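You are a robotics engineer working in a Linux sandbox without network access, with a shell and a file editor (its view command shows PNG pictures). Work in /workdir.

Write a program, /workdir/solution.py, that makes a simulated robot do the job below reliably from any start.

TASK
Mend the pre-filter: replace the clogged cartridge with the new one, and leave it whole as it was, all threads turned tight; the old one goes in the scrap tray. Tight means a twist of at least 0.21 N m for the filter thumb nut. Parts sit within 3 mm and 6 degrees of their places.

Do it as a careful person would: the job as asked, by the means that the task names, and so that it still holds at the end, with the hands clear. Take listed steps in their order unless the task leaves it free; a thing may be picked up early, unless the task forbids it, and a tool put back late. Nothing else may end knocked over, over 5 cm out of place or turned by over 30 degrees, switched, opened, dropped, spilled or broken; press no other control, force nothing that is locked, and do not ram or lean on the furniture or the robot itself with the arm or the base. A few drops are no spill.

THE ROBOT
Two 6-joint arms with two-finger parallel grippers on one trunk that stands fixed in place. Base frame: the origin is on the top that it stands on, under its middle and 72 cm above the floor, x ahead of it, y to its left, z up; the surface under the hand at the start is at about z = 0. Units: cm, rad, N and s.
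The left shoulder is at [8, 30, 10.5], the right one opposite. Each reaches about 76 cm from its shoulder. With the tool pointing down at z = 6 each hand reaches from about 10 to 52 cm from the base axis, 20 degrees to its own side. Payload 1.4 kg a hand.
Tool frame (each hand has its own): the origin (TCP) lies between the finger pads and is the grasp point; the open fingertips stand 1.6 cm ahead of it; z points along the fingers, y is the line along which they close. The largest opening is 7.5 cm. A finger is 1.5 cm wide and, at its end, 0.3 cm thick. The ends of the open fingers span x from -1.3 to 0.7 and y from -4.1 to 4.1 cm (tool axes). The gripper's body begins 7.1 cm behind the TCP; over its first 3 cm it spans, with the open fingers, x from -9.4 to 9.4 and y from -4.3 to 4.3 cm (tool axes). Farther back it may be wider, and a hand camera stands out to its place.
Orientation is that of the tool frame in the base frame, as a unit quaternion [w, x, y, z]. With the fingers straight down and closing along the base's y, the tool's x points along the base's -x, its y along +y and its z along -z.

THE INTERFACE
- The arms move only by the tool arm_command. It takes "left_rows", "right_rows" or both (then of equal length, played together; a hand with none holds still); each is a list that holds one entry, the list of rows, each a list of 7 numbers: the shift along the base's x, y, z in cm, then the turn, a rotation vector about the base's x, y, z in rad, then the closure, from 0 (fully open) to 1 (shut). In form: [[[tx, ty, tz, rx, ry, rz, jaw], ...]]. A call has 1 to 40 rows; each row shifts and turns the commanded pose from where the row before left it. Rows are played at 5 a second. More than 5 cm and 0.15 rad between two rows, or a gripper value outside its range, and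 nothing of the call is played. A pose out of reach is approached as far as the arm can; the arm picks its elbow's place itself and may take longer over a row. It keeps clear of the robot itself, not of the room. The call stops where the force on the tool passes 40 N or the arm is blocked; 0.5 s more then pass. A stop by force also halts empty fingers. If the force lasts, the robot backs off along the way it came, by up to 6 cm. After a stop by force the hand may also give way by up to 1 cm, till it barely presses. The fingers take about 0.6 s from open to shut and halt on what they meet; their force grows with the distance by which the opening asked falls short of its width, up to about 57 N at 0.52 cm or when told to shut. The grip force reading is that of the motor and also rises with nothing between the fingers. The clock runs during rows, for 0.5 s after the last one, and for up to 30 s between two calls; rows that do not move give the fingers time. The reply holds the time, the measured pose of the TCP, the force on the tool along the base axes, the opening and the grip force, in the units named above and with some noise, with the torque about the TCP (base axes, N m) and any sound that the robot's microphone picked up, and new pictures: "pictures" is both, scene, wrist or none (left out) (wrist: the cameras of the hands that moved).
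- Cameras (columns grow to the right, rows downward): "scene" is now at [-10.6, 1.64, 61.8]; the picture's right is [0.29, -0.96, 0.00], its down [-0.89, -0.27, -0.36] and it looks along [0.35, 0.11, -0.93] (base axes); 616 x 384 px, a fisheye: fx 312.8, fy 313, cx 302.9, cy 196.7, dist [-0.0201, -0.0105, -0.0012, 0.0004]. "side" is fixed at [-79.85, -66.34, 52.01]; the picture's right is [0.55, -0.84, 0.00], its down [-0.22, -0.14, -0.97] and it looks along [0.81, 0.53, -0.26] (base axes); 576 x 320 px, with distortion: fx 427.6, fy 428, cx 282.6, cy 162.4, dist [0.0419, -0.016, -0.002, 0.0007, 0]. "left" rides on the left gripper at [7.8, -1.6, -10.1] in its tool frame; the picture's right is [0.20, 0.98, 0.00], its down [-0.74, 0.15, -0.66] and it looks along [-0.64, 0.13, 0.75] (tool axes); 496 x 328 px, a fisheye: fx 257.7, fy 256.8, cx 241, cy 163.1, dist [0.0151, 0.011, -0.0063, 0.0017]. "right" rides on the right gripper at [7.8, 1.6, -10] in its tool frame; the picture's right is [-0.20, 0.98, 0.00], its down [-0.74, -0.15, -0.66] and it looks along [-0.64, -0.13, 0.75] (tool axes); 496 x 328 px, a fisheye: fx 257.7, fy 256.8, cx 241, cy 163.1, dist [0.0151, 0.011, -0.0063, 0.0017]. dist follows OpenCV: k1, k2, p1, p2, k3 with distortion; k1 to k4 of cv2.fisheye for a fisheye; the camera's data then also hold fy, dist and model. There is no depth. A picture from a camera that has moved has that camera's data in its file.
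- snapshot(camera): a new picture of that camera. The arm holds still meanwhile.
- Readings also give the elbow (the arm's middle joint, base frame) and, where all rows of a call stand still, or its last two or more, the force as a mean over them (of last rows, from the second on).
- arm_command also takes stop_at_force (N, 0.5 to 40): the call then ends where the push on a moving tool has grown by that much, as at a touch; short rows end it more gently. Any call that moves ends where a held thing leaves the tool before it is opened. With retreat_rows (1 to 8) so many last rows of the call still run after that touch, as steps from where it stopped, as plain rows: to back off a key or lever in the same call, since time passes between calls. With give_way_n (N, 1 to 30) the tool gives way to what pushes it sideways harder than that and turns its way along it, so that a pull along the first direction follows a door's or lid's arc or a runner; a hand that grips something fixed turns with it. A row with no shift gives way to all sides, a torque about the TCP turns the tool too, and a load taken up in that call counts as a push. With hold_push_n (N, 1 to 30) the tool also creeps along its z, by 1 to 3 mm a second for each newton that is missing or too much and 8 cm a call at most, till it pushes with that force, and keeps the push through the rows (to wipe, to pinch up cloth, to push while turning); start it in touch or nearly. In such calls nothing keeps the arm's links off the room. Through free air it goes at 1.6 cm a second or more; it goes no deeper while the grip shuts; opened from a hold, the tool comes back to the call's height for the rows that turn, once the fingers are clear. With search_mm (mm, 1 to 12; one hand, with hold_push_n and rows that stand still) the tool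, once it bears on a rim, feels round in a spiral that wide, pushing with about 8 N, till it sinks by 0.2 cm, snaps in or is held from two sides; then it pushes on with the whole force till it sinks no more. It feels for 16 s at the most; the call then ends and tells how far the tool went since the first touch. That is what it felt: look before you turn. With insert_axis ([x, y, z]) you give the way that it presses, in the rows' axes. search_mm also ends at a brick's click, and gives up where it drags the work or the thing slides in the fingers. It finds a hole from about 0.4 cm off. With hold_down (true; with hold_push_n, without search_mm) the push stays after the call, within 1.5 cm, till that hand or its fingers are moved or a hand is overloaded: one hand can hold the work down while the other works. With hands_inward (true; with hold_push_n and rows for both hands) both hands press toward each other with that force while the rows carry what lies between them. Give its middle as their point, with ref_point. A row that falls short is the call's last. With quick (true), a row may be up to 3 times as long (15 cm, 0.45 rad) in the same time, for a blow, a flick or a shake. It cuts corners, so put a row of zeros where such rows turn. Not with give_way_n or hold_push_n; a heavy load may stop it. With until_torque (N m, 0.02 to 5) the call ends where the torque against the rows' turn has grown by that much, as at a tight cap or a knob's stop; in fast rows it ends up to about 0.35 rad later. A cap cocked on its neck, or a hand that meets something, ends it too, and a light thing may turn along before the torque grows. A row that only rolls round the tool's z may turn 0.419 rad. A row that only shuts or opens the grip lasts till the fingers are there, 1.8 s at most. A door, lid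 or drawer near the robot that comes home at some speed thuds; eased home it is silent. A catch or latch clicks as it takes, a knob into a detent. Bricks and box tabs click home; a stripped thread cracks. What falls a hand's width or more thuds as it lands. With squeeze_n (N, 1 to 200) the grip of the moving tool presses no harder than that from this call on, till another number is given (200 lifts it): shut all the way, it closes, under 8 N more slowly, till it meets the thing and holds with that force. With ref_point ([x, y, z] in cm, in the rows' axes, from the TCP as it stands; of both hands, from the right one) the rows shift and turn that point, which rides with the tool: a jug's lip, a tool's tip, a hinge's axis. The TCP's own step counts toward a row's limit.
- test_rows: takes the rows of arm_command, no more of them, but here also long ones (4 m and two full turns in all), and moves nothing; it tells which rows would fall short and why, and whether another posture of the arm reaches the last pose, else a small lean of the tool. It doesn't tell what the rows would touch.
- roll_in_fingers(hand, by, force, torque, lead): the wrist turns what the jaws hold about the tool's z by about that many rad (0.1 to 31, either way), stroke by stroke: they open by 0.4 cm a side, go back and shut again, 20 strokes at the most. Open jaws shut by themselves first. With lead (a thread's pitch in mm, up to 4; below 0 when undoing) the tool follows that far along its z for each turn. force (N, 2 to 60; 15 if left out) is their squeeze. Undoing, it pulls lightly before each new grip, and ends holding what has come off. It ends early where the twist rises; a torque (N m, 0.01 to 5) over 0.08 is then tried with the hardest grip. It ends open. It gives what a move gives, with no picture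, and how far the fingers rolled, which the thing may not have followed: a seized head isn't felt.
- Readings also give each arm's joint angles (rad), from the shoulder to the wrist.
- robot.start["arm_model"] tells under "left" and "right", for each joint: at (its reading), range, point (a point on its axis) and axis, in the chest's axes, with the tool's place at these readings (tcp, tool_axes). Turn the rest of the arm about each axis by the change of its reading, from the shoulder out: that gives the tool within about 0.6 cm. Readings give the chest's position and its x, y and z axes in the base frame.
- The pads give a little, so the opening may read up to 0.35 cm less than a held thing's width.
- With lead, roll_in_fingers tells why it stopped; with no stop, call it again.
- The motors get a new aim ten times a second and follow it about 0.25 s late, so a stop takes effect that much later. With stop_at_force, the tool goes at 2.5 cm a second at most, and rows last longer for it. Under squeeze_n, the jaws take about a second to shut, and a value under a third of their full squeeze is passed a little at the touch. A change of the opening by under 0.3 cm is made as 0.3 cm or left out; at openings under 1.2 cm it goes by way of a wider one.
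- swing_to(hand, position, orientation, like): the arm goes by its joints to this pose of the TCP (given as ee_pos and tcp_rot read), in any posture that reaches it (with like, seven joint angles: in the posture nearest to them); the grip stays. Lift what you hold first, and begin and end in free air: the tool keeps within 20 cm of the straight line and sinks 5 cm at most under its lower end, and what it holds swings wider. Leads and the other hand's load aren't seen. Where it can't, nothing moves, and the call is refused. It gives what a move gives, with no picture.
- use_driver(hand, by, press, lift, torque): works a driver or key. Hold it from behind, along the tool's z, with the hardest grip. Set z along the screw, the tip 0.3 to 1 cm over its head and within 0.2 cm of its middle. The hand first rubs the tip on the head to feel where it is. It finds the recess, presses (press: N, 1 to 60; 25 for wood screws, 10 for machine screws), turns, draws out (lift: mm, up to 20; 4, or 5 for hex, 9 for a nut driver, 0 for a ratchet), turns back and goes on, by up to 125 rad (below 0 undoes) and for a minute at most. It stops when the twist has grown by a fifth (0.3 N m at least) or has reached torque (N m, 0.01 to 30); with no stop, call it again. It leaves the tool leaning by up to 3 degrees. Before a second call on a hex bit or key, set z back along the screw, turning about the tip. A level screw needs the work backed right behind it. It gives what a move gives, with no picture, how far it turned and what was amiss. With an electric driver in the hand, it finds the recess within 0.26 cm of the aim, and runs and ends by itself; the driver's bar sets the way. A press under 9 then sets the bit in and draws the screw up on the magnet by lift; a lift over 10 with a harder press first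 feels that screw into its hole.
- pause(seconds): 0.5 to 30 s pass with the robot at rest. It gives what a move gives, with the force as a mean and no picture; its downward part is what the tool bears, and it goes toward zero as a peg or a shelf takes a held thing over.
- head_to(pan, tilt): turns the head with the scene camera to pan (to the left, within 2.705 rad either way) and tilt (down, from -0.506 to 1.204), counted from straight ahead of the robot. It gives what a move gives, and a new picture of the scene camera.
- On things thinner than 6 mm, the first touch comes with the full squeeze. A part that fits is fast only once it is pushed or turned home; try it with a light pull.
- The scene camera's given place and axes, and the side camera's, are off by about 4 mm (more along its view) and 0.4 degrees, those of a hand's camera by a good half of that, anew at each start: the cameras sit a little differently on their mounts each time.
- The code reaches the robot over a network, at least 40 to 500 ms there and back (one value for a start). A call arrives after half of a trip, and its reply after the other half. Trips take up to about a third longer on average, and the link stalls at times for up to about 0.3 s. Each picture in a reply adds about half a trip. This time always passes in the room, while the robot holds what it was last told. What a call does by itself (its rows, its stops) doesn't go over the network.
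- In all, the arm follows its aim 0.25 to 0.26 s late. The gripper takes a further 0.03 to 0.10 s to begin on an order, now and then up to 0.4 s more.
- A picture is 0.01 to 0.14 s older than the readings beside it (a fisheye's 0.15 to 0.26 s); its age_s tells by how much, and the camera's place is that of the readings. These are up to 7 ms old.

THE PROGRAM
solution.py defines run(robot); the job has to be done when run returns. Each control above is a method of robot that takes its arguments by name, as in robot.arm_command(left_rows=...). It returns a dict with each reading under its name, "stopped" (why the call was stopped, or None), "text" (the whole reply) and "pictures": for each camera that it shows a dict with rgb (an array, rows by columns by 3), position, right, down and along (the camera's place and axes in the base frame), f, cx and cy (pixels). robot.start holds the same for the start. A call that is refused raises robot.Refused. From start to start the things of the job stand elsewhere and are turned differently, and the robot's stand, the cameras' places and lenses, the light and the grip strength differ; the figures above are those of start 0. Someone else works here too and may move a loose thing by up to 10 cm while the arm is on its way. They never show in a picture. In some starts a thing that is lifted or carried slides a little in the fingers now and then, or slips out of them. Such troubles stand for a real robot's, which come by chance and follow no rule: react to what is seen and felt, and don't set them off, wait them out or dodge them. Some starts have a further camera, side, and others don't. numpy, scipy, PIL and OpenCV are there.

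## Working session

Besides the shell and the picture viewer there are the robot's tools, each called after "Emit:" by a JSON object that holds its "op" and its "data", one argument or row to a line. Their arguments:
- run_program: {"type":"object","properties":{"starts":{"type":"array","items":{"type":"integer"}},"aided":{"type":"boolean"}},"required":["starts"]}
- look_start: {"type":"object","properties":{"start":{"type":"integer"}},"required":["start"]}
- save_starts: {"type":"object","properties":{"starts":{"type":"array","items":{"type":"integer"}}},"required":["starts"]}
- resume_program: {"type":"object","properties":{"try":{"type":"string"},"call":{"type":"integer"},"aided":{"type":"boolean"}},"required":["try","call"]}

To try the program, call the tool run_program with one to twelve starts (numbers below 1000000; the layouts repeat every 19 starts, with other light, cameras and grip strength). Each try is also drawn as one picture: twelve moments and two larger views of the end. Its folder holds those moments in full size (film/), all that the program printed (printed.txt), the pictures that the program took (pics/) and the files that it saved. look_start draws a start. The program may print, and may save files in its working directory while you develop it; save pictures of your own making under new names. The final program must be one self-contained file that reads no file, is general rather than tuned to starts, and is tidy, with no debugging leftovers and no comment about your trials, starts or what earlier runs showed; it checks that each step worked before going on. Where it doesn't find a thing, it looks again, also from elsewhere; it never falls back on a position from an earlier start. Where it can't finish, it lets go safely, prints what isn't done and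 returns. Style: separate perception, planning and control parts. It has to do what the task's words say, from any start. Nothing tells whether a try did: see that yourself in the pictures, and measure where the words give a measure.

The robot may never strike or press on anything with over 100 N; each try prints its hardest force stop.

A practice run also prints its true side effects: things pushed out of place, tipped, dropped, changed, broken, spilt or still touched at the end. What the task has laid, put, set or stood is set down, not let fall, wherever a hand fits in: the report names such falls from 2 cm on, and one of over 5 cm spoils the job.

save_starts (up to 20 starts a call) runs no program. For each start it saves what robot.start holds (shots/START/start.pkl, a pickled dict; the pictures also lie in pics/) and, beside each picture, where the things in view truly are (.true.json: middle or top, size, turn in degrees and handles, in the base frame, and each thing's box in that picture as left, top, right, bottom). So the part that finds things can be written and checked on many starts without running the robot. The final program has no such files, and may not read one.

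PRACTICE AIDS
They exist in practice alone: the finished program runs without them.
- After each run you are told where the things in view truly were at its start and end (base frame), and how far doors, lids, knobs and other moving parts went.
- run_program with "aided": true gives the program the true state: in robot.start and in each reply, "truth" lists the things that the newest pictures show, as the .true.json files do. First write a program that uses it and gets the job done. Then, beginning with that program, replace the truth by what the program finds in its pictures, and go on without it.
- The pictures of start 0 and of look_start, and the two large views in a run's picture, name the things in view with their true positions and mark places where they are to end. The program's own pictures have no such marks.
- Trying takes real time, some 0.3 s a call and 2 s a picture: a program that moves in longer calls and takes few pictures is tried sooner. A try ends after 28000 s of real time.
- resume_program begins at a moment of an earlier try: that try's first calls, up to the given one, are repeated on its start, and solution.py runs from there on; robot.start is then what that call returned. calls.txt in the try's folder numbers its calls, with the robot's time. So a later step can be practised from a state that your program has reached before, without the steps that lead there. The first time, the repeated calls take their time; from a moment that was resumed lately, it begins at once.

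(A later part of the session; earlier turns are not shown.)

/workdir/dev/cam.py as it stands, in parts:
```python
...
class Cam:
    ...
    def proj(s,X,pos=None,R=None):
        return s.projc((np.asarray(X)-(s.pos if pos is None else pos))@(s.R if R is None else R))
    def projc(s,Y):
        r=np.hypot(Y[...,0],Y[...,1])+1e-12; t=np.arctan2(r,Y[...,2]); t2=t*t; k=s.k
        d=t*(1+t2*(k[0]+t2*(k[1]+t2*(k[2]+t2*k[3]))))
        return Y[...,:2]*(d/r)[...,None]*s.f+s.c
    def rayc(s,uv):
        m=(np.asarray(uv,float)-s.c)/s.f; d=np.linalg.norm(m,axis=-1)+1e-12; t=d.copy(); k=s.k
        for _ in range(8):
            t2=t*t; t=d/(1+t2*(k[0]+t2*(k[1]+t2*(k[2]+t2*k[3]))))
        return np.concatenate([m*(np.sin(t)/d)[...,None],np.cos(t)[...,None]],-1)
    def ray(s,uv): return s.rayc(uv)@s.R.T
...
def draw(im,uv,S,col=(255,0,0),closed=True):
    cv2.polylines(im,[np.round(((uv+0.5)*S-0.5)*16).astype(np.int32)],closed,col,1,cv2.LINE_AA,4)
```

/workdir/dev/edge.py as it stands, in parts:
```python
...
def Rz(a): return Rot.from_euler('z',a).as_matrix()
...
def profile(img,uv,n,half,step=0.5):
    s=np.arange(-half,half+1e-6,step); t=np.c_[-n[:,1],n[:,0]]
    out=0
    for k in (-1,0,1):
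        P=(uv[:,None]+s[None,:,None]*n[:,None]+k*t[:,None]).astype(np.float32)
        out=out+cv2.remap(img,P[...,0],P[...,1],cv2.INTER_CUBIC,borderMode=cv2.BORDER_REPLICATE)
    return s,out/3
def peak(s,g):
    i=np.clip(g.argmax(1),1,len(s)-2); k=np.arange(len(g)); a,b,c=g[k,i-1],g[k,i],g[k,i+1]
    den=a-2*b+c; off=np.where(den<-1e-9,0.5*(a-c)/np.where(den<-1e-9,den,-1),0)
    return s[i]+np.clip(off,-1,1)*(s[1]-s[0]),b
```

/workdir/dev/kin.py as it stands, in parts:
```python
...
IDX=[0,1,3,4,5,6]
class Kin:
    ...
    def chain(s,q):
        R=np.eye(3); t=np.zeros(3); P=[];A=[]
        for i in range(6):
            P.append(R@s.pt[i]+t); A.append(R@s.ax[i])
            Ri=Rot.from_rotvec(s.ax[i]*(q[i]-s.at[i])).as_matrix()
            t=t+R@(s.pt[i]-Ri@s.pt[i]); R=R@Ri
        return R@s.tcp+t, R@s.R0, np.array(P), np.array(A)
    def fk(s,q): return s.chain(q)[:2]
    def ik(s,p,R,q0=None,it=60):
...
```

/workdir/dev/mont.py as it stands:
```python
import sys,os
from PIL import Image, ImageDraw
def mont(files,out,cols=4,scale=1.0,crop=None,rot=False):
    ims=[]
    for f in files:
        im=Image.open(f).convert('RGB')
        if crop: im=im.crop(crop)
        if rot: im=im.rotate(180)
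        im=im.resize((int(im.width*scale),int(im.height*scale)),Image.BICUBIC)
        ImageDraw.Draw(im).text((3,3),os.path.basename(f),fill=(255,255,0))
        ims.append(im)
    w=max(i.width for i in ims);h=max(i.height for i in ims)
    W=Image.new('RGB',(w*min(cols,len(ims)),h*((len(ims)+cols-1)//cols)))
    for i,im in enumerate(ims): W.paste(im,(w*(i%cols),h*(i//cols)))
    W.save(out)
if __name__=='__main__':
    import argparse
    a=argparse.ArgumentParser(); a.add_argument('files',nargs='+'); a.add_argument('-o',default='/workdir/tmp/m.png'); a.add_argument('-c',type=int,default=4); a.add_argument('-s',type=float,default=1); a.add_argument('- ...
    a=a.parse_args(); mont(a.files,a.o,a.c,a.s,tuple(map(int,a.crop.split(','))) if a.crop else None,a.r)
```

```bash
cd /workdir/dev && cat > a1.py <<'EOF'
from kin import *
import pickle,sys
np.set_printoptions(linewidth=200,suppress=True,precision=1)
log=pickle.load(open(f'../runs/003_start{sys.argv[1]}/log.pkl','rb'))
s=log[0]; k=Kin(s['arm_model']['left'],np.array(s['chest position']))
prev=np.array(s['left_joint angles'])[IDX]
for r in log[1:]:
    q=np.array(r['left_joint angles'])[IDX]
    qc=k.ik(*r['cmd'],q)[0]
    p,R=k.fk(q)
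    print(' '.join('%6.0f'%x for x in (q-prev)*1000),'|',' '.join('%5.1f'%x for x in (qc-q)*1000),'|',np.round((p-r['left_ee_pos'])*10,1))
    prev=q
EOF
python3 a1.py 0
```

```text
    11   -670    330    -65      9      7 |   1.9 -12.3   9.3   6.8   8.8   2.0 | [ 0.4 -0.2  0.4]
  1176    -30     13    121     -4    -21 |  14.0   1.9 -10.2   8.0   4.0   2.4 | [-0.1  0.2  0. ]
   426   -124    260    -82    121   -101 |  12.8 -12.1  12.5  -9.3  15.8  -4.0 | [ 0.4  0.2 -0. ]
  -771     56    -55      1   -189    496 | -11.2   8.8 -20.2  -5.8  -9.5   7.3 | [ 0.1 -0.3  0.4]
   549    -52     79   -146    161   -192 |   5.7 -14.7  19.0 -14.9  11.0  -9.2 | [-0.  -0.2  0.6]
    41     78    -70    221    -44   -128 |   3.9  13.0 -13.2   3.8  -9.3 -11.9 | [-0.1  0.   0.4]
  -397     47    -43   -124    -70   -405 | -11.7  11.5 -14.1 -18.1 -13.3 -13.5 | [ 0.1 -0.4  0.3]
   -33   -162     90      9    -31    398 |  -0.9 -16.5  15.1  13.7  -3.0  14.3 | [ 0.2 -0.2  0.3]
   213    194   -141     40     56    208 |   0.7  12.0 -24.0  17.1   6.3   4.2 | [ 0.2 -0.2  0.4]
  -178   -112     94     -8    -51   -651 |  -3.7 -15.8  19.3 -15.0  -7.3  -9.6 | [-0.3  0.2  0.2]
   143    210   -118    118     53   1044 |  14.2   4.5 -10.5   7.9   0.5  19.9 | [ 0.3 -0.  -0. ]
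  -239   -100     71    -66    -42   -344 |  -3.2 -20.1  20.0  -9.0  -7.0  -9.1 | [0.4 0.1 0.3]
   269   -105     65     -4     26   -578 |   6.8 -17.0  14.8  -1.2   9.6  -9.4 | [0.2 0.1 0.1]
   277    130    -91     55     28    -14 |   8.6   6.7 -18.2  11.0  14.2  -9.4 | [ 0.2 -0.1  0.1]
  -102    -79     10    -32     17   -218 |  -4.2 -10.6   9.2  -7.1   8.9  -5.7 | [ 0.  -0.2  0.3]
   -86   -148    110   -190      9    162 |   1.9 -11.2  18.2 -18.2   3.8  21.6 | [ 0.1 -0.3  0.3]
   -91    338   -195    159    -30    306 |  -7.1   8.2 -14.9  18.3 -10.1  19.3 | [ 0.1 -0.2  0. ]
     2    -49     30     21     -1     12 |  -9.1 -17.4  19.7   7.4  -9.1   7.4 | [-0.1  0.3  0.3]
    -4    -71     48     15      0      4 |  -5.0 -20.7  30.1   8.3  -9.0   3.4 | [ 0.4 -0.2  0.3]
    -1     52    -14     -1     -2     -4 |  -4.1   1.6 -14.3  -6.6  -7.1   7.4 | [-0.3 -0.   0.1]
   -84      2     -8      0     -5    -56 |  -6.1   2.9  -9.1  -6.8 -10.6 -22.3 | [ 0.1  0.4 -0.2]
    68      2     -6      0     -4     47 |  11.9  -2.4  -0.3  -6.6   1.9  16.4 | [-0.1 -0.1  0.4]
    80      1     -3      0      2     67 |  18.0  -0.1  -0.1  -6.8   8.5  35.0 | [0.1 0.4 0.5]
   -71     -1      3     -2     -2    -54 |   2.9  -2.4  -0.4  -4.6   1.9   3.4 | [ 0.  -0.5  0.3]
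    -2      1    -22      9      0     -2 |   4.9   2.8 -15.9  17.7   1.9   5.4 | [ 0.1 -0.2  0.4]
     0     -1      5     -6      0      2 |   4.9  -2.4  16.7  -7.6   1.9   3.4 | [ 0.1 -0.4  0.3]
     2      0     30    -19      0      0 |   2.9  -6.4  14.2 -12.0   1.9   3.3 | [ 0.1 -0.3 -0.3]
     0      0     -2     -2      0      0 |   2.9  -2.4 -11.3  13.4   1.9   3.4 | [ 0.3 -0.1  0.2]
    47      1     -2      7      2   -212 |  12.5  -9.4  -3.6   6.8   5.6 -28.4 | [ 0.3 -0.2  0.2]
   -44     -1      2      2     -2    199 |  -0.1  -2.4 -11.3   4.4   1.9  16.4 | [ 0.2 -0.  -0.1]
   -52     -2      2      0      0    224 |  -4.6  -6.4  -7.6   4.8  -3.7  36.1 | [ 0.1  0.2 -0.2]
    38      2     -2     -2      0   -205 |  13.9  -2.4 -11.3   6.4   1.9  -2.6 | [ 0.  -0.3 -0. ]
     4   -157     96     37      0     -6 |  10.0 -12.3  15.7  13.2   2.0   3.5 | [ 0.3 -0.3  0.6]
    14    -95    291   -211      7    -81 |  17.8 -23.0  23.9 -14.3  10.7   8.3 | [ 0.1 -0.3  0.6]
   440   -261     60    -98    220    185 |  14.0  -1.9  10.8 -11.6  16.8  10.9 | [ 0.1  0.  -0. ]
  -594    108     66    -43   -244     21 |   4.0   7.9  17.7 -17.0  -4.4  14.4 | [0.2 0.  0.2]
   391     43   -112    103     75   -209 |  10.3   0.1 -17.1  14.3  14.2  -7.8 | [ 0.1 -0.1  0.3]
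  -372   -164    205   -147   -136    255 |   8.7  -9.2  16.7 -15.4  -1.3  18.6 | [ 0.3 -0.1 -0.1]
  -167    -45    -86    101    -72   -168 |  11.7   5.3 -24.2  10.6  -2.7   6.2 | [ 0.1 -0.4  0.1]
   108    197    -28     35    110     28 |  12.5   8.4 -20.8   9.2   8.8  17.4 | [-0.4  0.3 -0. ]
   433   -110    -47     44     98    120 |  25.4  -7.6 -21.5  13.3  17.7  23.1 | [ 0.3 -0.1  0.4]
  -239    306   -305    207    -49   -141 |  -4.0   8.7 -28.3  22.2  -7.0  -6.5 | [-0.1 -0.3 -0. ]
     0      5     -7      2      0     -2 |  -4.0   7.4 -23.7  18.9  -7.0  -4.5 | [-0.   0.1  0.1]
    -5      3     -2      0      0     -3 |   1.0   8.1 -24.1  17.6  -7.0  -1.5 | [ 0.1 -0.1  0. ]
     0      4     -2      0      0     -2 |   1.0   7.8 -24.5  16.4  -7.0   0.5 | [ 0.2 -0.2  0.1]
     0      2     -5      0      0      0 |   1.0   9.5 -22.0  15.1  -7.0   0.5 | [ 0.1 -0.5 -0. ]
     0      3      0      0      0      0 |   1.0  10.2 -24.5  13.9  -7.0   0.4 | [-0.  -0.3 -0.1]
    -2      5     -4      0      0     -2 |   3.0   8.9 -23.0  12.7  -7.0   2.4 | [ 0.2 -0.1  0.3]
     0      4     -1      0      0      0 |   3.0   8.6 -24.5  11.5  -7.0   2.4 | [ 0.2  0.2 -0.2]
     0      3     -9      0      0      0 |   3.0   9.3 -18.0  10.3  -7.0   2.4 | [ 0.4 -0.2  0.3]
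     0      0      0      0      0      0 |   3.0   5.6 -15.5  11.5  -7.0   2.4 | [ 0.4 -0.1  0.2]
     0      0      0      0      0      2 |   3.0   1.9 -13.0  12.7  -7.0   0.4 | [ 0.3 -0.1  0.2]
     0      0      0      0      0      0 |   3.0  -1.8 -10.5  13.9  -7.0   0.4 | [ 0.3 -0.2  0.1]
     0      0      0      0      0      0 |   3.0  -5.5  -8.0  15.1  -7.0   0.5 | [ 0.3 -0.2  0.1]
     0      0      0      4      0      0 |   3.0  -9.2  -5.5  12.4  -7.0   0.5 | [0.2 0.2 0.1]
     0      0      0      1      0      0 |   3.0 -12.9  -3.1  12.6  -7.0   0.5 | [0.1 0.  0.3]
     0     -1      0      2      0      0 |   3.0 -15.6  -0.7  11.9  -7.0   0.5 | [0.1 0.  0.3]
     2     -7      0      0      0      0 |   1.0 -12.3   1.7  13.2  -7.0   0.5 | [ 0.4 -0.1 -0.1]
    -2      0      0      0      0      0 |  -2.3 -12.3   1.7  13.2  -7.6  -4.9 | [ 0.4 -0.1 -0. ]
    -2     -2      0      0      0     -3 |  -5.7 -10.2   1.7  13.2  -8.1  -7.2 | [0.3 0.1 0.6]
    -7      0      0      0     -2     -6 |  -4.0 -10.2   1.7  13.2  -6.6  -6.5 | [0.1 0.1 0.3]
    -7      0      0      0      0     -8 |  -2.4 -10.1   1.6  13.2  -7.2  -3.8 | [ 0.3 -0.3  0.5]
    -7      0      2      0     -2     -6 |  -0.7 -10.0  -0.4  13.2  -5.7  -3.2 | [-0.1  0.   0.1]
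    -2      0      0      0      0     -3 |  -4.1  -9.9  -0.5  13.1  -6.2  -5.5 | [-0.1 -0.1  0.1]
    -8      0      0      4      0     -7 |  -1.4  -9.8  -0.6   9.1  -6.8  -3.8 | [-0.  0.  0.]
    -2      0      0      0      0     -4 |  -4.8  -9.6  -0.7   9.1  -7.3  -5.1 | [0.2 0.  0. ]
     0      0      0      0      0      0 |   0.6  -9.8  -0.6   9.1  -6.8   0.2 | [0.2 0.  0. ]
     2      0      0      0      0      0 |   3.9  -9.9  -0.5   9.1  -6.2   5.5 | [ 0.2  0.1 -0.1]
     0      0      0      0      0      0 |   9.3 -10.0  -0.4   9.2  -5.7  10.8 | [ 0.2  0.1 -0.1]
     1      0      0      0      0      2 |  13.6 -10.1  -0.4   9.2  -5.2  14.2 | [ 0.   0.1 -0.1]
     2      0      0      0      0      0 |  17.0 -10.2  -0.3   9.2  -4.6  19.5 | [ 0.1  0.2 -0.1]
     4      0     -2      0      0      7 |  18.3 -10.2   1.7   9.2  -4.1  17.8 | [ 0.3 -0.1  0.3]
    12      0      0      0      0      9 |  11.7 -10.3   1.7   9.2  -3.6  14.1 | [0.  0.2 0.4]
     7      0      0      0      0      7 |  10.0 -10.3   1.7   9.2  -3.0  12.5 | [0.1 0.1 0.3]
     0      0      0      0      0      2 |  10.0 -11.2   6.4   5.4  -3.0  10.5 | [0.1 0.2 0.4]
     0      0      2      0      0      0 |  10.0 -12.0   9.0   1.7  -3.0  10.5 | [ 0.   0.5 -0.2]
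     0     -2      0     -2      0      0 |  10.0 -10.9  13.6  -0.1  -3.0  10.5 | [0.2 0.1 0.2]
     0      0      5      0      0      0 |  10.0 -11.7  13.2  -3.9  -3.0  10.5 | [0.1 0.  0.4]
     2     -2      3      0      0      0 |   8.0 -10.5  14.8  -7.6  -3.0  10.5 | [-0.2 -0.1  0.4]
     0      0      7     -2      0      1 |   8.0 -11.3  12.4  -9.4  -3.0   9.5 | [ 0.1 -0.3  0.1]
     1      0      6     -5      0      2 |   7.0 -12.1  11.0  -8.2  -3.0   7.5 | [ 0.3 -0.1  0.1]
     0     -1      1     -4      0      2 |   7.0 -11.9  14.5  -7.9  -3.0   5.5 | [ 0.3 -0.3  0.1]
```

```bash
cd /workdir/dev && cat > sfm.py <<'EOF'
from cam import *
from kin import *
import pickle,sys
from scipy.optimize import least_squares
from scipy.sparse import lil_matrix
np.set_printoptions(linewidth=200,suppress=True,precision=2)
def feats(c,mask):
    g=cv2.cvtColor(c.rgb,cv2.COLOR_RGB2GRAY); g=cv2.resize(g,None,fx=2,fy=2,interpolation=cv2.INTER_CUBIC)
    k,d=cv2.SIFT_create(contrastThreshold=0.02,enable_precise_upscale=True).detectAndCompute(g,cv2.resize(mask,None,fx=2,fy=2))
    d=np.sqrt(d/d.sum(1,keepdims=True))
    return (np.array([x.pt for x in k])+0.5)/2-0.5,d
run=sys.argv[1]
log=pickle.load(open(f'../runs/{run}/log.pkl','rb'))
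V=[r for r in log[1:] if 'left' in r.get('pictures',{})]
C=[Cam(r['pictures']['left']) for r in V]
mx=np.max([cv2.GaussianBlur(c.rgb,(0,0),1.5).max(2) for c in C],0)
sd=np.std([cv2.GaussianBlur(c.rgb,(0,0),1.5).astype(float).mean(2) for c in C],0)
fing=(np.percentile([cv2.GaussianBlur(c.rgb,(0,0),1).max(2) for c in C],80,axis=0)<95).astype(np.uint8)
mask=255*(1-cv2.dilate(fing,np.ones((13,13),np.uint8)))
F=[feats(c,mask) for c in C]
print([len(f[0]) for f in F])
par={}
def find(a):
    while par.setdefault(a,a)!=a: a=par[a]
    return a
bf=cv2.BFMatcher()
for i in range(len(C)):
    for j in range(i):
        m=[a for a,b in bf.knnMatch(F[i][1],F[j][1],k=2) if a.distance<0.7*b.distance]
        if len(m)<12: continue
        a=C[i].rayc(F[i][0][[x.queryIdx for x in m]]); b=C[j].rayc(F[j][0][[x.trainIdx for x in m]])
        ok=(a[:,2]>0.3)&(b[:,2]>0.3)
        E,inl=cv2.findEssentialMat(a[:,:2]/a[:,2:],b[:,:2]/b[:,2:],np.eye(3),cv2.RANSAC,0.999,1.0/257)
        if inl is None: continue
        for x,o,o2 in zip(m,inl.ravel(),ok):
            if o and o2: par[find((i,x.queryIdx))]=find((j,x.trainIdx))
tr={}
for a in list(par): tr.setdefault(find(a),[]).append(a)
tr=[t for t in tr.values() if len(t)>=4 and len(set(a[0] for a in t))==len(t)]
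X=[];obs=[]
for t in tr:
    A=np.zeros((3,3));b=np.zeros(3)
    if np.std([C[i].pos for i,_ in t],0).max()<1.0: continue
    for i,k in t:
        d=C[i].ray(F[i][0][k]); M=np.eye(3)-np.outer(d,d); A+=M;b+=M@C[i].pos
    x=np.linalg.solve(A,b)
    if min((x-C[i].pos)@C[i].ray(F[i][0][k]) for i,k in t)<8: continue
    if max(np.linalg.norm(C[i].proj(x)-F[i][0][k]) for i,k in t)>15: continue
    for i,k in t: obs.append((i,len(X),*F[i][0][k]))
    X.append(x)
X=np.array(X);obs=np.array(obs); print(len(X),len(obs),np.bincount(obs[:,0].astype(int)))
pickle.dump((V,X,obs,mask),open(f'../tmp/sfm_{run}.pkl','wb'))
EOF
for s in 0 2 17; do python3 sfm.py 003_start$s; done; cd ..; python3 dev/mont.py $(ls runs/003_start0/pics/*left.png | head -33 | tail -32 | awk 'NR%3==1') $(ls runs/003_start17/pics/*left.png | tail -32 | awk 'NR%6==1')
```

```text
[1917, 1572, 1272, 1999, 1498, 1905, 1602, 1761, 1838, 1127, 1159, 1659, 1309, 1439, 1842, 1605, 1568, 1623, 1560, 1596, 1547, 1477, 1548, 1449, 1289, 1653, 1148, 1454, 1151, 1388, 1008, 1391, 1380]
925 6595 [305 227 132 258 229 264 209 173 261  58 131 262 176 174 272 273 251 266 272 273 253 259 276 238 100 221  68 175  60 101  61 108 209]
[897, 765, 567, 866, 721, 832, 584, 662, 847, 567, 500, 755, 625, 681, 934, 682, 672, 696, 669, 680, 713, 708, 658, 587, 504, 849, 417, 643, 499, 523, 397, 652, 619]
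642 5398 [216 194  82 176 206 173 158 170 198  59  84 196 154 142 244 199 214 228 223 230 229 225 214 193  82 192  56 156  43  75  52 159 176]
[2149, 1445, 1197, 2138, 1487, 1709, 1538, 1720, 1675, 1158, 1091, 1367, 1237, 1559, 1676, 1546, 1540, 1554, 1509, 1606, 1555, 1494, 1532, 1488, 1127, 1496, 948, 1212, 734, 1031, 791, 1368, 1564]
922 6781 [279 222 133 230 256 257 178 186 277  66  93 221 196 194 269 295 298 323 291 313 290 288 270 245 111 177  73 154  57 103  71 127 238]
```

View /workdir/tmp/m.png

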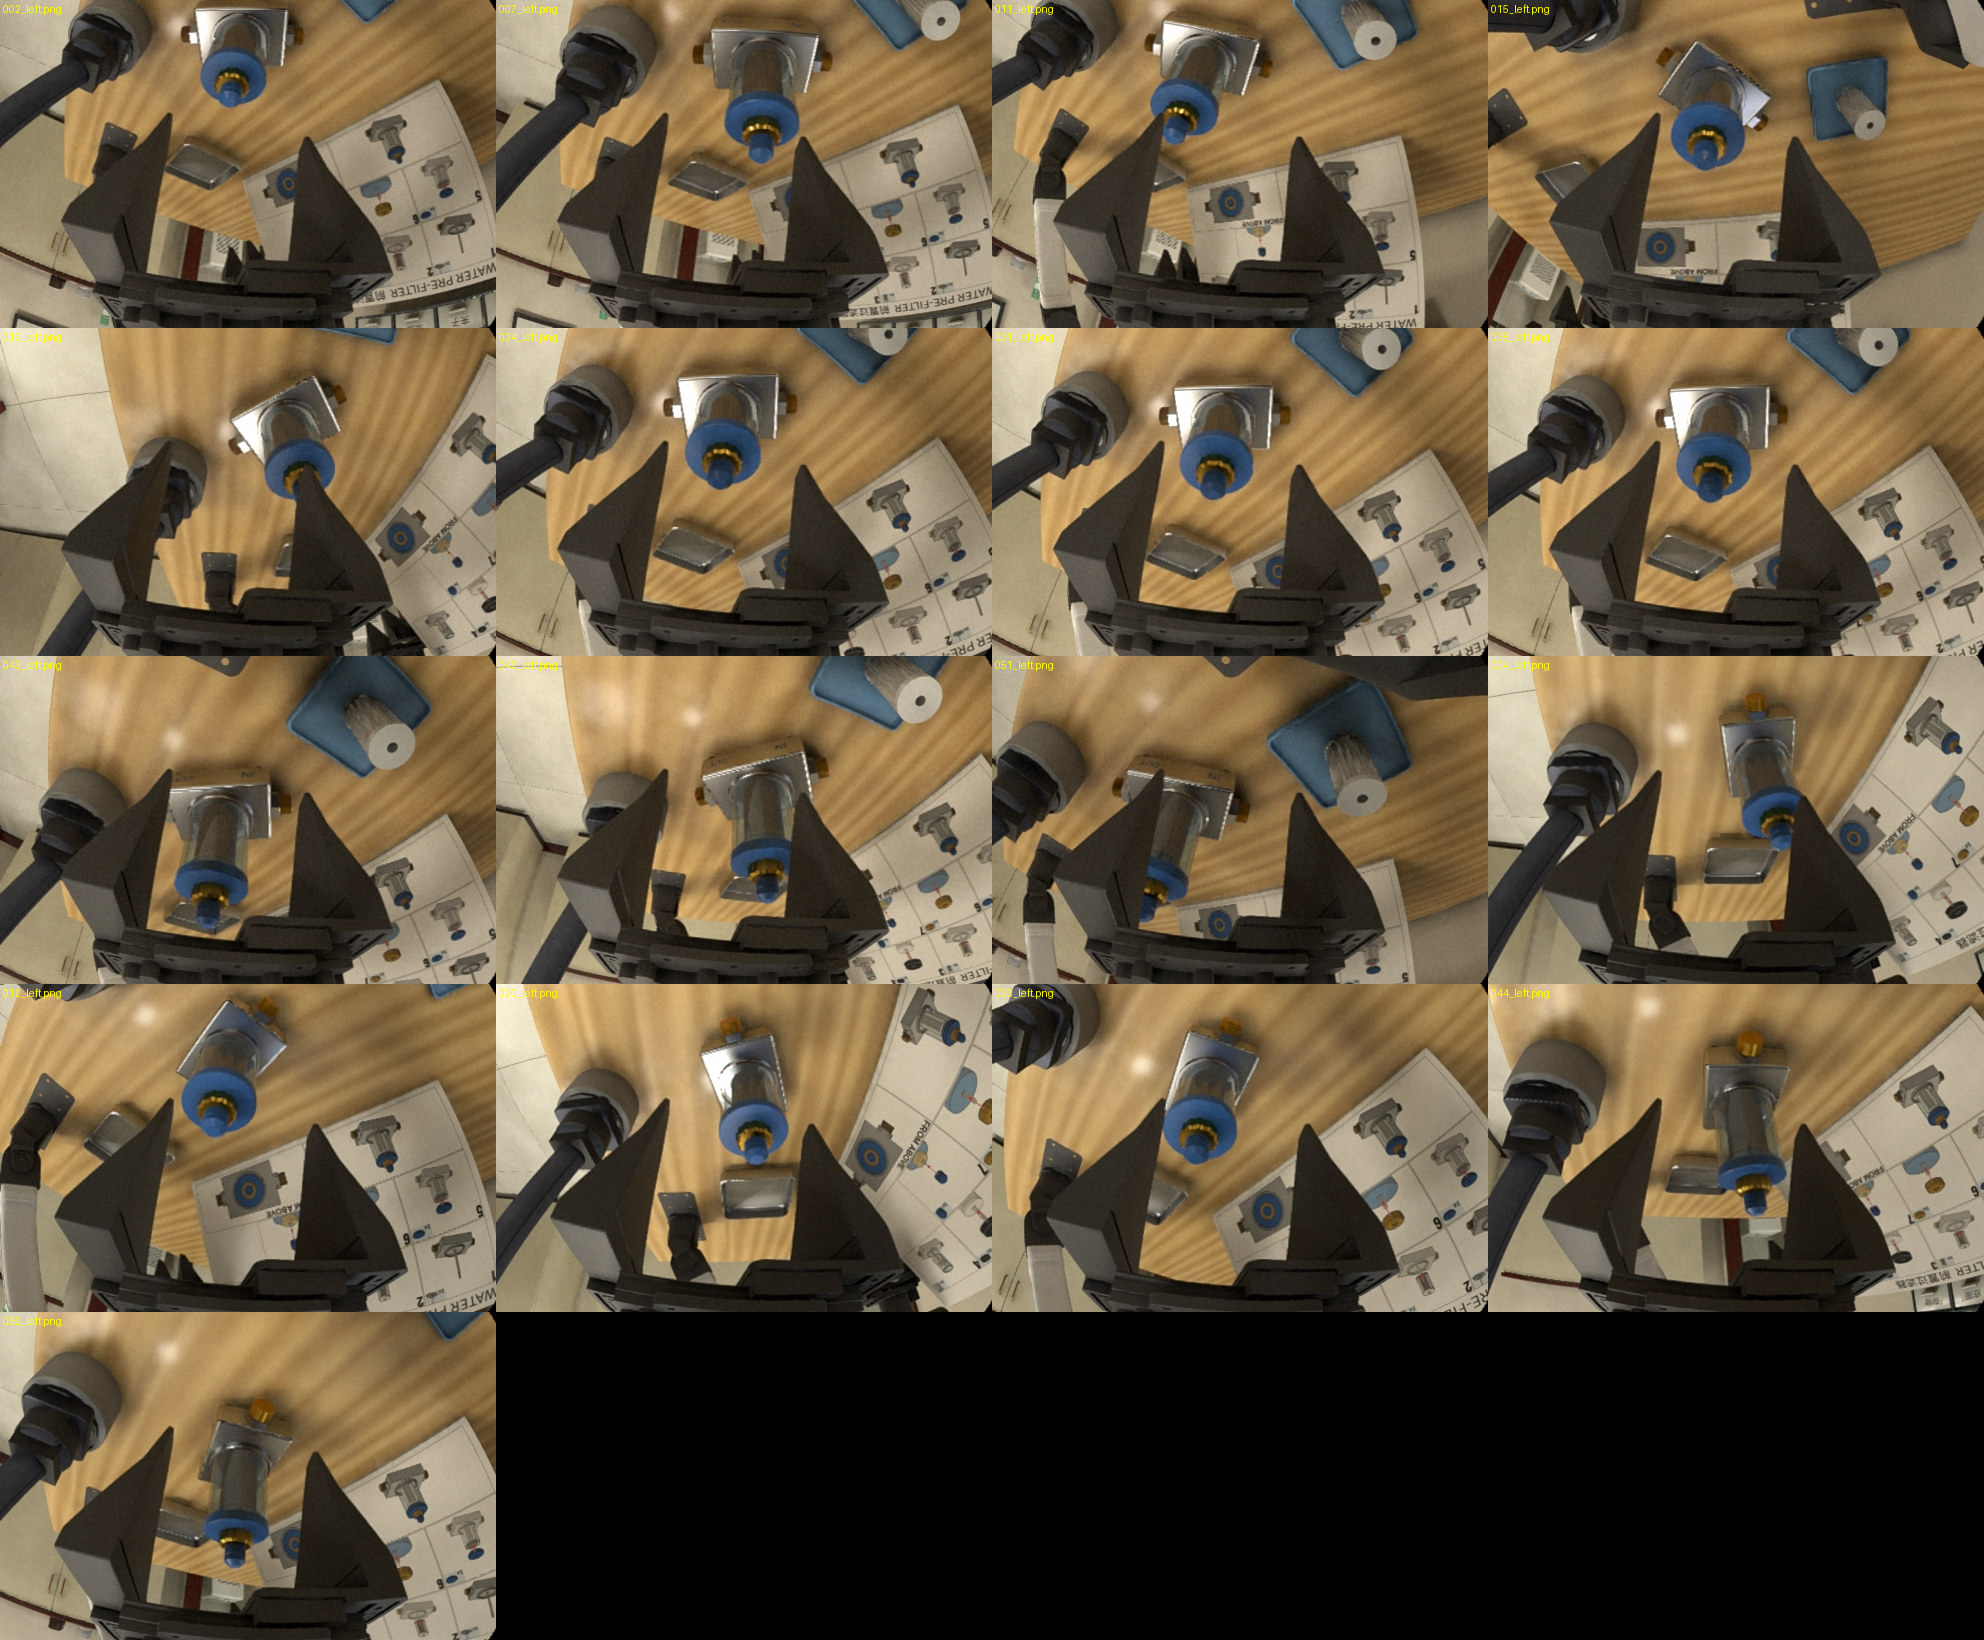

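```bash
cd /workdir/dev && cat > ba.py <<'EOF'
from cam import *
from kin import *
import pickle,sys
np.set_printoptions(linewidth=200,suppress=True,precision=2)
run=sys.argv[1]
V,X,obs,mask=pickle.load(open(f'../tmp/sfm_{run}.pkl','rb'))
C=[Cam(r['pictures']['left']) for r in V]; n=len(C)
P=np.array([c.pos for c in C]); R=np.array([c.R for c in C]); P0=P.copy(); R0=R.copy()
ci=obs[:,0].astype(int); pi=obs[:,1].astype(int); uv=obs[:,2:]; c0=C[0]
for it in range(40):
    Y=np.einsum('ni,nij->nj',X[pi]-P[ci],R[ci]); e=c0.projc(Y)-uv
    Jy=np.stack([(c0.projc(Y+1e-4*np.eye(3)[k])-c0.projc(Y))/1e-4 for k in range(3)],-1)
    Jx=np.einsum('nak,njk->naj',Jy,R[ci]); D=X[pi]-P[ci]
    Jr=np.cross(Jx,D[:,None,:])
    Jc=np.concatenate([-Jx,Jr],-1)
    sc=max(0.4,6*0.8**it); w=1/(1+(e**2).sum(1)/sc**2)**2/0.3**2 if it>20 else 1/(1+(e**2).sum(1)/sc**2)/0.3**2
    U=np.zeros((n,6,6)); np.add.at(U,ci,np.einsum('n,nai,naj->nij',w,Jc,Jc))
    Vv=np.zeros((len(X),3,3)); np.add.at(Vv,pi,np.einsum('n,nai,naj->nij',w,Jx,Jx)); Vv+=np.eye(3)*1e-3
    W=np.zeros((len(X),n,6,3)); np.add.at(W,(pi,ci),np.einsum('n,nai,naj->nij',w,Jc,Jx)); W=W.reshape(len(X),6*n,3)
    gc=np.zeros((n,6)); np.add.at(gc,ci,np.einsum('n,nai,na->ni',w,Jc,e)); gx=np.zeros((len(X),3)); np.add.at(gx,pi,np.einsum('n,nai,na->ni',w,Jx,e))
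    pw=np.r_[[1/1.0**2]*3,[1/0.07**2]*3]
    dev=np.c_[P-P0,Rot.from_matrix(R@R0.transpose(0,2,1)).as_rotvec()]
    gc+=pw*dev; U+=np.diag(pw)
    Vi=np.linalg.inv(Vv); WV=W@Vi
    S=np.zeros((6*n,6*n))
    for i in range(n): S[6*i:6*i+6,6*i:6*i+6]=U[i]
    S-=np.einsum('pik,pjk->ij',WV,W,optimize=True)
    dc=-np.linalg.solve(S,gc.ravel()-np.einsum('pik,pk->i',WV,gx))
    dx=-np.einsum('pij,pj->pi',Vi,gx+np.einsum('pik,i->pk',W,dc)); dc=dc.reshape(n,6)
    P+=dc[:,:3]; R=Rot.from_rotvec(dc[:,3:]).as_matrix()@R; X+=dx
print('median err',np.median(np.linalg.norm(e,axis=1)))
pickle.dump((P,R,X),open(f'../tmp/ba_{run}.pkl','wb'))
EOF
cat > em.py <<'EOF'
from cam import *
from kin import *
import pickle,sys
from scipy.optimize import least_squares
np.set_printoptions(linewidth=200,suppress=True,precision=2)
run=sys.argv[1]
log=pickle.load(open(f'../runs/{run}/log.pkl','rb')); s=log[0]; k=Kin(s['arm_model']['left'],np.array(s['chest position']))
V,X,obs,mask=pickle.load(open(f'../tmp/sfm_{run}.pkl','rb')); P,R,X=pickle.load(open(f'../tmp/ba_{run}.pkl','rb'))
C=[Cam(r['pictures']['left']) for r in V]
Q=np.array([r['left_joint angles'] for r in V])[:,IDX]
QC=np.array([k.ik(*r['cmd'],q)[0] for r,q in zip(V,Q)]); E=QC-Q; E-=np.median(E,0)
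CH=[k.chain(q) for q in Q]
m_p=np.array([7.83,-1.66,-10.05]); m_R=Rot.from_rotvec([-0.5987,-0.4887,1.3025]).as_matrix()
def grav(ch):
    p,Rr,PP,A=ch
    ms=[(1.0,(PP[1]+PP[2])/2,1),(1.0,(PP[2]+PP[3])/2,2),(.4,PP[3],2),(.4,PP[4],3),(.9,p-Rr[:,2]*10,5)]
    return np.array([sum(np.cross(x-PP[j],[0,0,-m*9.81])@A[j]/100 for m,x,l in ms if l>=j) for j in range(6)])
G=np.array([grav(c) for c in CH]); print('grav',G.mean(0),G.std(0))
def model(x,i,use):
    dq=np.r_[0,x[7:11],0]+x[17:23]*E[i]*use[0]+np.r_[0,x[23:27],0]*(G[i]-G.mean(0))[:]*use[1]*0.01
    p,Rr,PP,A=CH[i]
    pc=C[i].pos; w=dq@A; dp=dq@np.cross(A,pc-PP)
    pc=pc+dp+Rr@x[11:14]; Rc=Rot.from_rotvec(w+Rr@x[14:17]).as_matrix()@C[i].R
    return pc,Rc
def res(x,use,show=False):
    out=[]
    for i in range(len(C)):
        pc,Rc=model(x,i,use)
        Rg=Rot.from_rotvec(x[3:6]).as_matrix(); pg=Rg@((P[i]-P.mean(0))*(1+x[6]))+P.mean(0)+x[:3]; Rw=Rg@R[i]
        w=Rot.from_matrix(Rw@Rc.T).as_rotvec(); dt=pg-pc+np.cross(w,CH[i][0]-pc)
        out.append(np.r_[dt*10,np.degrees(w)*4])
    if show: return np.array(out)
    return np.r_[np.ravel(out),x[7:11]/0.1,x[11:14]/0.5,x[14:17]/0.1,x[17:]*0.1]
for use in [(0,0),(1,0),(1,1)]:
    f=least_squares(res,np.zeros(27),args=(use,),loss='soft_l1'); x=f.x; r=res(x,use,True)
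    print(use,'rms mm',r[:,:3].std(0),'deg',r[:,3:].std(0)/4); print('  glob',x[:3],np.degrees(x[3:6]),x[6]*100,'dq',np.degrees(x[7:11]),'mount',x[11:14],np.degrees(x[14:17]),'E',x[17:23],'G',x[23:27])
if len(sys.argv)>2: print(np.c_[res(least_squares(res,np.zeros(27),args=((0,0),),loss='soft_l1').x,(0,0),True)/[1,1,1,4,4,4],E*1000])
EOF
for s in 0 2 17; do python3 ba.py 003_start$s; python3 em.py 003_start$s; done;  python3 em.py 003_start0 1 | tail -33
```

```text
median err 0.1957009957612165
grav [ 0.    2.65  5.4   0.09 -0.    0.  ] [0.   1.17 0.16 0.17 0.09 0.03]
(0, 0) rms mm [0.53 0.54 0.54] deg [0.18 0.19 0.28]
  glob [-0.67  0.94  1.08] [1.47 3.11 0.12] 1.83357576915372 dq [-0.24  0.2   2.88 -2.25] mount [ 0.08 -0.06 -0.63] [ 0.28 -0.08 -0.79] E [0. 0. 0. 0. 0. 0.] G [0. 0. 0. 0.]
(1, 0) rms mm [0.54 0.49 0.56] deg [0.12 0.14 0.12]
  glob [-0.62  0.82  1.05] [2.08 3.3  0.08] 1.4026740102446922 dq [ 0.57 -0.69  3.66 -2.37] mount [ 0.16 -0.03 -0.35] [ 0.14 -0.15 -0.76] E [-0.3  -0.07 -0.03 -0.19 -0.35 -0.39] G [0. 0. 0. 0.]
(1, 1) rms mm [0.57 0.45 0.52] deg [0.11 0.12 0.12]
  glob [-0.61  0.79  0.48] [2.48 3.45 0.12] 1.5578134141479425 dq [ 0.46  0.18  2.65 -2.35] mount [ 0.27 -0.03 -0.2 ] [ 0.15  0.54 -0.79] E [-0.29 -0.07 -0.03 -0.16 -0.36 -0.38] G [ 0.16 -0.04  1.17  3.61]
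median err 0.15620164296236613
grav [ 0.    2.71  5.41  0.1  -0.    0.  ] [0.   1.14 0.16 0.17 0.09 0.03]
(0, 0) rms mm [0.45 0.4  0.39] deg [0.13 0.13 0.25]
  glob [-0.21  0.58  0.07] [ 0.98 -0.46  0.07] 1.6653234438526325 dq [-0.21  1.28 -0.28  0.58] mount [ 0.31  0.02 -0.53] [-0.37 -0.06  0.12] E [0. 0. 0. 0. 0. 0.] G [0. 0. 0. 0.]
(1, 0) rms mm [0.35 0.32 0.39] deg [0.07 0.08 0.08]
  glob [-0.16  0.46 -0.01] [ 1.44 -0.25  0.07] 1.4856007470244874 dq [0.4  0.87 0.   0.56] mount [ 0.36  0.02 -0.37] [-0.45 -0.07  0.11] E [-0.39 -0.04 -0.02 -0.13 -0.23 -0.33] G [0. 0. 0. 0.]
(1, 1) rms mm [0.34 0.32 0.4 ] deg [0.07 0.07 0.08]
  glob [-0.16  0.47 -0.28] [ 1.47 -0.23  0.07] 1.4017632211266307 dq [ 0.25  1.31 -0.21  0.55] mount [ 0.33  0.02 -0.23] [-0.45 -0.11  0.1 ] E [-0.39 -0.05 -0.02 -0.12 -0.25 -0.32] G [ 0.07 -0.16  0.66 -0.32]
median err 0.19436407853475984
grav [ 0.    4.83  5.45  0.09 -0.    0.  ] [0.   1.17 0.19 0.17 0.1  0.03]
(0, 0) rms mm [0.49 0.71 0.58] deg [0.2  0.21 0.31]
  glob [-0.98  1.31  1.24] [4.85 3.04 1.05] 1.515651393605053 dq [-0.43  0.38  6.27 -0.47] mount [-0.4  -0.32 -0.22] [ 0.21  0.1  -1.31] E [0. 0. 0. 0. 0. 0.] G [0. 0. 0. 0.]
(1, 0) rms mm [0.42 0.58 0.61] deg [0.15 0.18 0.16]
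  glob [-0.84  1.07  1.08] [5.47 3.26 1.26] 1.0074019722421435 dq [ 0.55 -0.23  6.55 -0.54] mount [-0.37 -0.32 -0.09] [ 0.04  0.07 -1.55] E [-0.35 -0.09 -0.04 -0.21 -0.21 -0.36] G [0. 0. 0. 0.]
(1, 1) rms mm [0.42 0.63 0.58] deg [0.13 0.16 0.16]
  glob [-0.83  1.08  0.56] [5.86 3.43 1.27] 1.0436233416581457 dq [ 0.48  0.42  5.82 -0.45] mount [-0.27 -0.32  0.12] [ 0.11  0.65 -1.56] E [-0.32 -0.08 -0.02 -0.17 -0.23 -0.37] G [ 0.06 -0.42  1.43  3.1 ]
[[  0.48   0.86   0.34   0.03  -0.06   0.19   9.05   4.26  -9.86   9.23   2.09  -1.05]
 [  0.04   0.26  -0.15   0.23   0.02   0.22   7.88  -9.76  12.82  -8.14  13.89  -7.45]
 [ -0.51   0.51   0.84   0.11   0.2   -0.37 -16.08  11.2  -19.79  -4.62 -11.49   3.86]
 [ -0.36   0.37  -0.07   0.16   0.23   0.19   0.77 -12.31  19.37 -13.68   9.06 -12.64]
 [  0.76  -0.16  -0.04  -0.14  -0.31   0.27  -0.99  15.36 -12.84   5.05 -11.23 -15.35]
 [ -0.23   0.15  -0.29   0.09   0.12   0.14 -16.62  13.86 -13.72 -16.85 -15.23 -16.97]
 [  0.7   -0.1    0.63   0.05  -0.19  -0.48  -5.81 -14.09  15.49  14.91  -4.96  10.87]
 [  0.72  -0.02  -0.01  -0.05   0.04  -0.06  -4.2   14.41 -23.61  18.31   4.35   0.7 ]
 [ -0.19   0.19   0.71   0.03   0.14   0.29  -8.63 -13.44  19.65 -13.77  -9.21 -13.1 ]
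 [ -1.01  -0.16  -2.21  -0.35  -0.52  -0.25   9.24   6.88 -10.1    9.14  -1.44  16.41]
 [ -0.16   0.31   0.59   0.29   0.21   0.26  -8.15 -17.74  20.33  -7.8   -8.98 -12.55]
 [  1.06  -0.11   0.42  -0.15   0.14   0.63   1.9  -14.57  15.21   0.     7.62 -12.85]
 [  0.26  -0.77  -0.64  -0.3   -0.12   0.19   3.63   9.07 -17.84  12.18  12.24 -12.86]
 [ -0.74   0.27   0.29  -0.06   0.18   0.04  -9.14  -8.22   9.54  -5.84   6.91  -9.21]
 [ -0.43   0.35  -0.24   0.18  -0.08  -0.46  -3.07  -8.79  18.55 -17.02   1.86  18.14]
 [  0.1   -0.22  -0.04   0.05  -0.15  -0.26 -14.   -15.    20.03   8.6  -11.     3.91]
 [ -0.27   0.36  -0.29   0.06  -0.1   -0.24  -9.     4.   -13.97  -5.4   -9.     3.91]
 [  0.9    0.49  -0.1    0.04  -0.03  -0.13   7.     0.     0.03  -5.4   -0.    12.91]
 [ -0.35  -0.09  -0.2    0.03  -0.05  -0.04  -2.02   0.01   0.    -3.37  -0.03  -0.1 ]
 [ -0.05   0.3    0.35   0.11  -0.03  -0.18   0.     0.    17.03  -6.4    0.    -0.09]
 [  0.22  -0.36  -0.04  -0.01  -0.1   -0.09  -2.    -0.   -10.97  14.6    0.    -0.09]
 [  0.04  -0.27  -0.14  -0.06  -0.1   -0.51  -5.    -0.   -10.97   5.6   -0.    12.91]
 [  0.83   0.54  -0.02   0.1   -0.03   0.47   9.    -0.   -10.97   7.6    0.    -6.09]
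 [  0.44  -0.05   0.07  -0.05  -0.14  -0.06   5.09  -9.89  16.11  14.42   0.01   0.  ]
 [  0.02   1.28   0.85   0.17   0.38   0.21  12.85 -20.62  24.25 -13.12   8.73   4.82]
 [ -0.86   0.11  -0.46   0.21   0.13  -0.22   9.07   0.53  11.22 -10.43  14.81   7.46]
 [ -0.06  -0.74   0.19   0.01  -0.24  -0.14  -0.92  10.29  18.02 -15.76  -6.35  10.99]
 [  0.03   0.09  -0.39  -0.1    0.16   0.39   5.37   2.53 -16.69  15.53  12.23 -11.23]
 [ -0.63  -0.13  -0.36   0.14  -0.08  -0.2    3.75  -6.81  17.11 -14.18  -3.23  15.15]
 [  0.06  -1.15   0.01  -0.31   0.09   0.25   6.72   7.74 -23.84  11.84  -4.6    2.69]
 [ -0.05  -0.66  -0.44  -0.46   0.28   0.01   7.58  10.76 -20.4   10.4    6.83  13.94]
 [ -0.9   -0.58   0.24  -0.03   0.23  -0.13  20.45  -5.18 -21.18  14.48  15.74  19.6 ]
 [  0.32  -1.42  -0.19  -0.34  -0.33  -0.01  -8.91  11.11 -27.89  23.42  -8.99 -10.  ]]
```

```bash
cd /workdir/dev && cat > gauge.py <<'EOF'
from edge import *
import pickle,sys
from PIL import Image
np.set_printoptions(linewidth=200,suppress=True,precision=3)
run=sys.argv[1]
V,X,obs,mask=pickle.load(open(f'../tmp/sfm_{run}.pkl','rb')); P,R,X=pickle.load(open(f'../tmp/ba_{run}.pkl','rb'))
C=[Cam(r['pictures']['left']) for r in V]
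log=pickle.load(open(f'../runs/{run}/log.pkl','rb')); T={x['name']:x for x in log[0]['truth'] if 'centre' in x}
o=np.array(T['filter cover']['centre'][:2]); yaw=np.radians(T['filter cover']['yaw']); nc=np.array(T['new cartridge']['centre'][:2])
def ring(c,r,z,flat=None,n=60):
    a=np.linspace(0,2*np.pi,n,endpoint=False); p=np.c_[r*np.cos(a),r*np.sin(a)]
    if flat: p[:,1]=np.clip(p[:,1],-flat,flat)
    return np.c_[p@Rz(yaw)[:2,:2].T+c,np.full(n,z)]
# dims
D0=dict(cr=2.9,cf=2.75,c0=10.2,c1=11.1,kr=0.9,k1=13.7,kt=0.5,k2=14.1,nr=1.8,nx=nc[0],ny=nc[1])
names=list(D0)
def shapes(d):
    return [np.vstack([ring(o,d['cr'],d['c0'],d['cf']),ring(o,d['cr'],d['c1'],d['cf'])]),
            np.vstack([ring(o,d['kr'],12.4),ring(o,d['kr'],d['k1']),ring(o,d['kt'],d['k2'])]),
            ring(np.array([d['nx'],d['ny']]),d['nr'],6.5)]
def pose(x,i):
    Rg=Rot.from_rotvec(x[3:6]).as_matrix(); return Rg@((P[i]-P.mean(0))*(1+x[6]))+P.mean(0)+x[:3],Rg@R[i]
def pts(x):
    Rg=Rot.from_rotvec(x[3:6]).as_matrix(); return ((X-P.mean(0))*(1+x[6]))@Rg.T+P.mean(0)+x[:3]
def hull(uv):
    h=cv2.convexHull(uv.astype(np.float32),returnPoints=False).ravel(); out=[]
    for a,b in zip(h,np.roll(h,-1)):
        L=np.linalg.norm(uv[a]-uv[b]); t=(uv[b]-uv[a])/L
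        for s in (np.arange(int(L/3)+1)+0.5)/(int(L/3)+1): out.append((a,b,s,t[1],-t[0]))
    return np.array(out)
x=np.r_[np.zeros(7),[D0[k] for k in names]]
cnt=np.bincount(obs[:,1].astype(int))
F=[c.rgb.astype(np.float32) for c in C]
for it,half in enumerate([25,20,15,10,6,4,3,3,3,3]):
    d=dict(zip(names,x[7:])); S=shapes(d); M=[]
    for i,c in enumerate(C):
        p,Rr=pose(x,i); U=[c.proj(s,p,Rr) for s in S]
        for k in range(3):
            h=hull(U[k]); a=h[:,0].astype(int); b=h[:,1].astype(int); s=h[:,2:3]; n=h[:,3:]; uv=U[k][a]*(1-s)+U[k][b]*s
            ok=(uv[:,0]>3)&(uv[:,1]>3)&(uv[:,0]<492)&(uv[:,1]<324)
            ok&=mask[np.clip(uv[:,1].astype(int),0,327),np.clip(uv[:,0].astype(int),0,495)]>0
            if k<2:
                oh=cv2.convexHull(U[1-k].astype(np.float32)); ok&=np.array([cv2.pointPolygonTest(oh,tuple(map(float,u)),True)<-2 for u in uv])
            if k==2 and it<4: continue
            ss,pr=profile(F[i],uv,n,half); g=gaussian_filter1d(pr,1.5,axis=1,order=1)
            g=g[...,0]-g[...,2] if k<2 else -g.sum(-1)
            off,st=peak(ss,g); ok&=st>2
            if ok.sum(): M.append((i,k,a[ok],b[ok],s[ok],n[ok],(uv+n*off[:,None])[ok]))
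    Xw=pts(x); tab=(np.abs(Xw[:,2])<max(0.5,half/8))&(cnt>=6)&(np.linalg.norm(Xw[:,:2]-o,axis=1)<35)
    def res(x):
        S=shapes(dict(zip(names,x[7:]))); out=[]
        for i,k,a,b,s,n,t in M:
            p,Rr=pose(x,i); out.append(((C[i].proj(S[k][a]*(1-s)+S[k][b]*s,p,Rr)-t)*n).sum(1))
        w=np.array([1,1,1,1000,1,1,1,1,1,1000,1000.])*(3 if it>4 else 300)
        return np.r_[np.concatenate(out),pts(x)[tab,2]*3,(x[7:]-[D0[k] for k in names])*w,x[6]*(3000 if it<4 else 0),x[3:6]*(300 if it<4 else 10)]
    f=least_squares(res,x,loss='cauchy',f_scale=max(0.5,half/8),max_nfev=15); x=f.x
    print(it,x[:3],np.degrees(x[3:6]),x[6],x[7:],np.median(np.abs(f.fun)),tab.sum(),np.median(np.abs(pts(x)[tab,2])))
PR=[pose(x,i) for i in range(len(C))]
pickle.dump((np.array([a for a,b in PR]),np.array([b for a,b in PR]),pts(x)),open(f'../tmp/true_{run}.pkl','wb'))
out=[]
for i in [1,3,5,8,15,25,26,30]:
    im=cv2.resize(C[i].rgb,None,fx=2,fy=2,interpolation=cv2.INTER_CUBIC)
    for s in shapes(dict(zip(names,x[7:]))):
        u=C[i].proj(s,*PR[i]); draw(im,u[cv2.convexHull(u.astype(np.float32),returnPoints=False).ravel()],2)
    out.append(im[:600,250:750])
Image.fromarray(np.vstack([np.hstack(out[:4]),np.hstack(out[4:])])).save('../tmp/a.png')
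EOF
time python3 gauge.py 003_start0
```

```text
0 [-3.466  2.982  0.698] [-0.674 -3.257  6.63 ] 0.1615225004606631 [ 2.894  2.903  9.681 11.1    1.06  13.527  0.377 14.033  1.8   19.8   23.6  ] 2.4197750064857426 83 1.0890665663909558
1 [-2.593  2.389  1.752] [0.626 1.378 8.06 ] 0.14758083001970101 [ 3.239  3.267 10.073 11.1    0.987 13.98   0.496 14.53   1.8   19.8   23.6  ] 0.344035397523754 100 1.3454972042892315
2 [-2.278  1.905  1.867] [1.533 2.13  8.194] 0.13012451632778332 [ 3.184  3.175 10.137 11.1    0.973 14.004  0.5   14.504  1.8   19.8   23.6  ] 0.2167810023146992 97 1.0699622906115633
3 [-1.861  1.406  1.504] [1.86  2.334 7.882] 0.0934696054787325 [ 3.087  3.095 10.199 11.1    0.941 13.944  0.5   14.41   1.8   19.8   23.6  ] 0.18669063980821715 62 0.6112058700140661
4 [-1.699  1.309  1.375] [1.939 2.304 7.506] 0.08368846102640307 [ 3.058  3.072 10.201 11.1    0.933 13.918  0.5   14.372  1.935 19.8   23.6  ] 0.2525297901673055 40 0.43955161983377566
5 [-1.668  1.177  1.419] [2.179 2.443 7.661] 0.08019542152829169 [ 3.055  3.063 10.242 11.1    0.929 13.939  0.529 14.364  1.983 19.8   23.6  ] 0.21827676735038753 25 0.34357541221903065
6 [-1.648  1.119  1.407] [2.253 2.473 7.703] 0.07742862988769518 [ 3.047  3.056 10.25  11.1    0.926 13.937  0.532 14.357  1.975 19.8   23.6  ] 0.20232187786852515 23 0.3268627904506305
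7 [-1.641  1.09   1.42 ] [2.32  2.498 7.729] 0.07678030002404818 [ 3.045  3.045 10.256 11.1    0.925 13.941  0.535 14.358  1.971 19.8   23.6  ] 0.20086727602690302 23 0.3481478073044779
8 [-1.64   1.086  1.424] [2.335 2.5   7.729] 0.07672696719495081 [ 3.045  3.046 10.257 11.1    0.925 13.942  0.536 14.358  1.97  19.8   23.6  ] 0.19947775867934198 23 0.35512759156399154
9 [-1.64   1.084  1.426] [2.343 2.498 7.727] 0.07671337852317638 [ 3.045  3.045 10.258 11.1    0.925 13.942  0.536 14.358  1.969 19.8   23.6  ] 0.2008234252750657 23 0.35878856014246274
real	0m13.551s
user	0m19.859s
sys	0m0.235s
```

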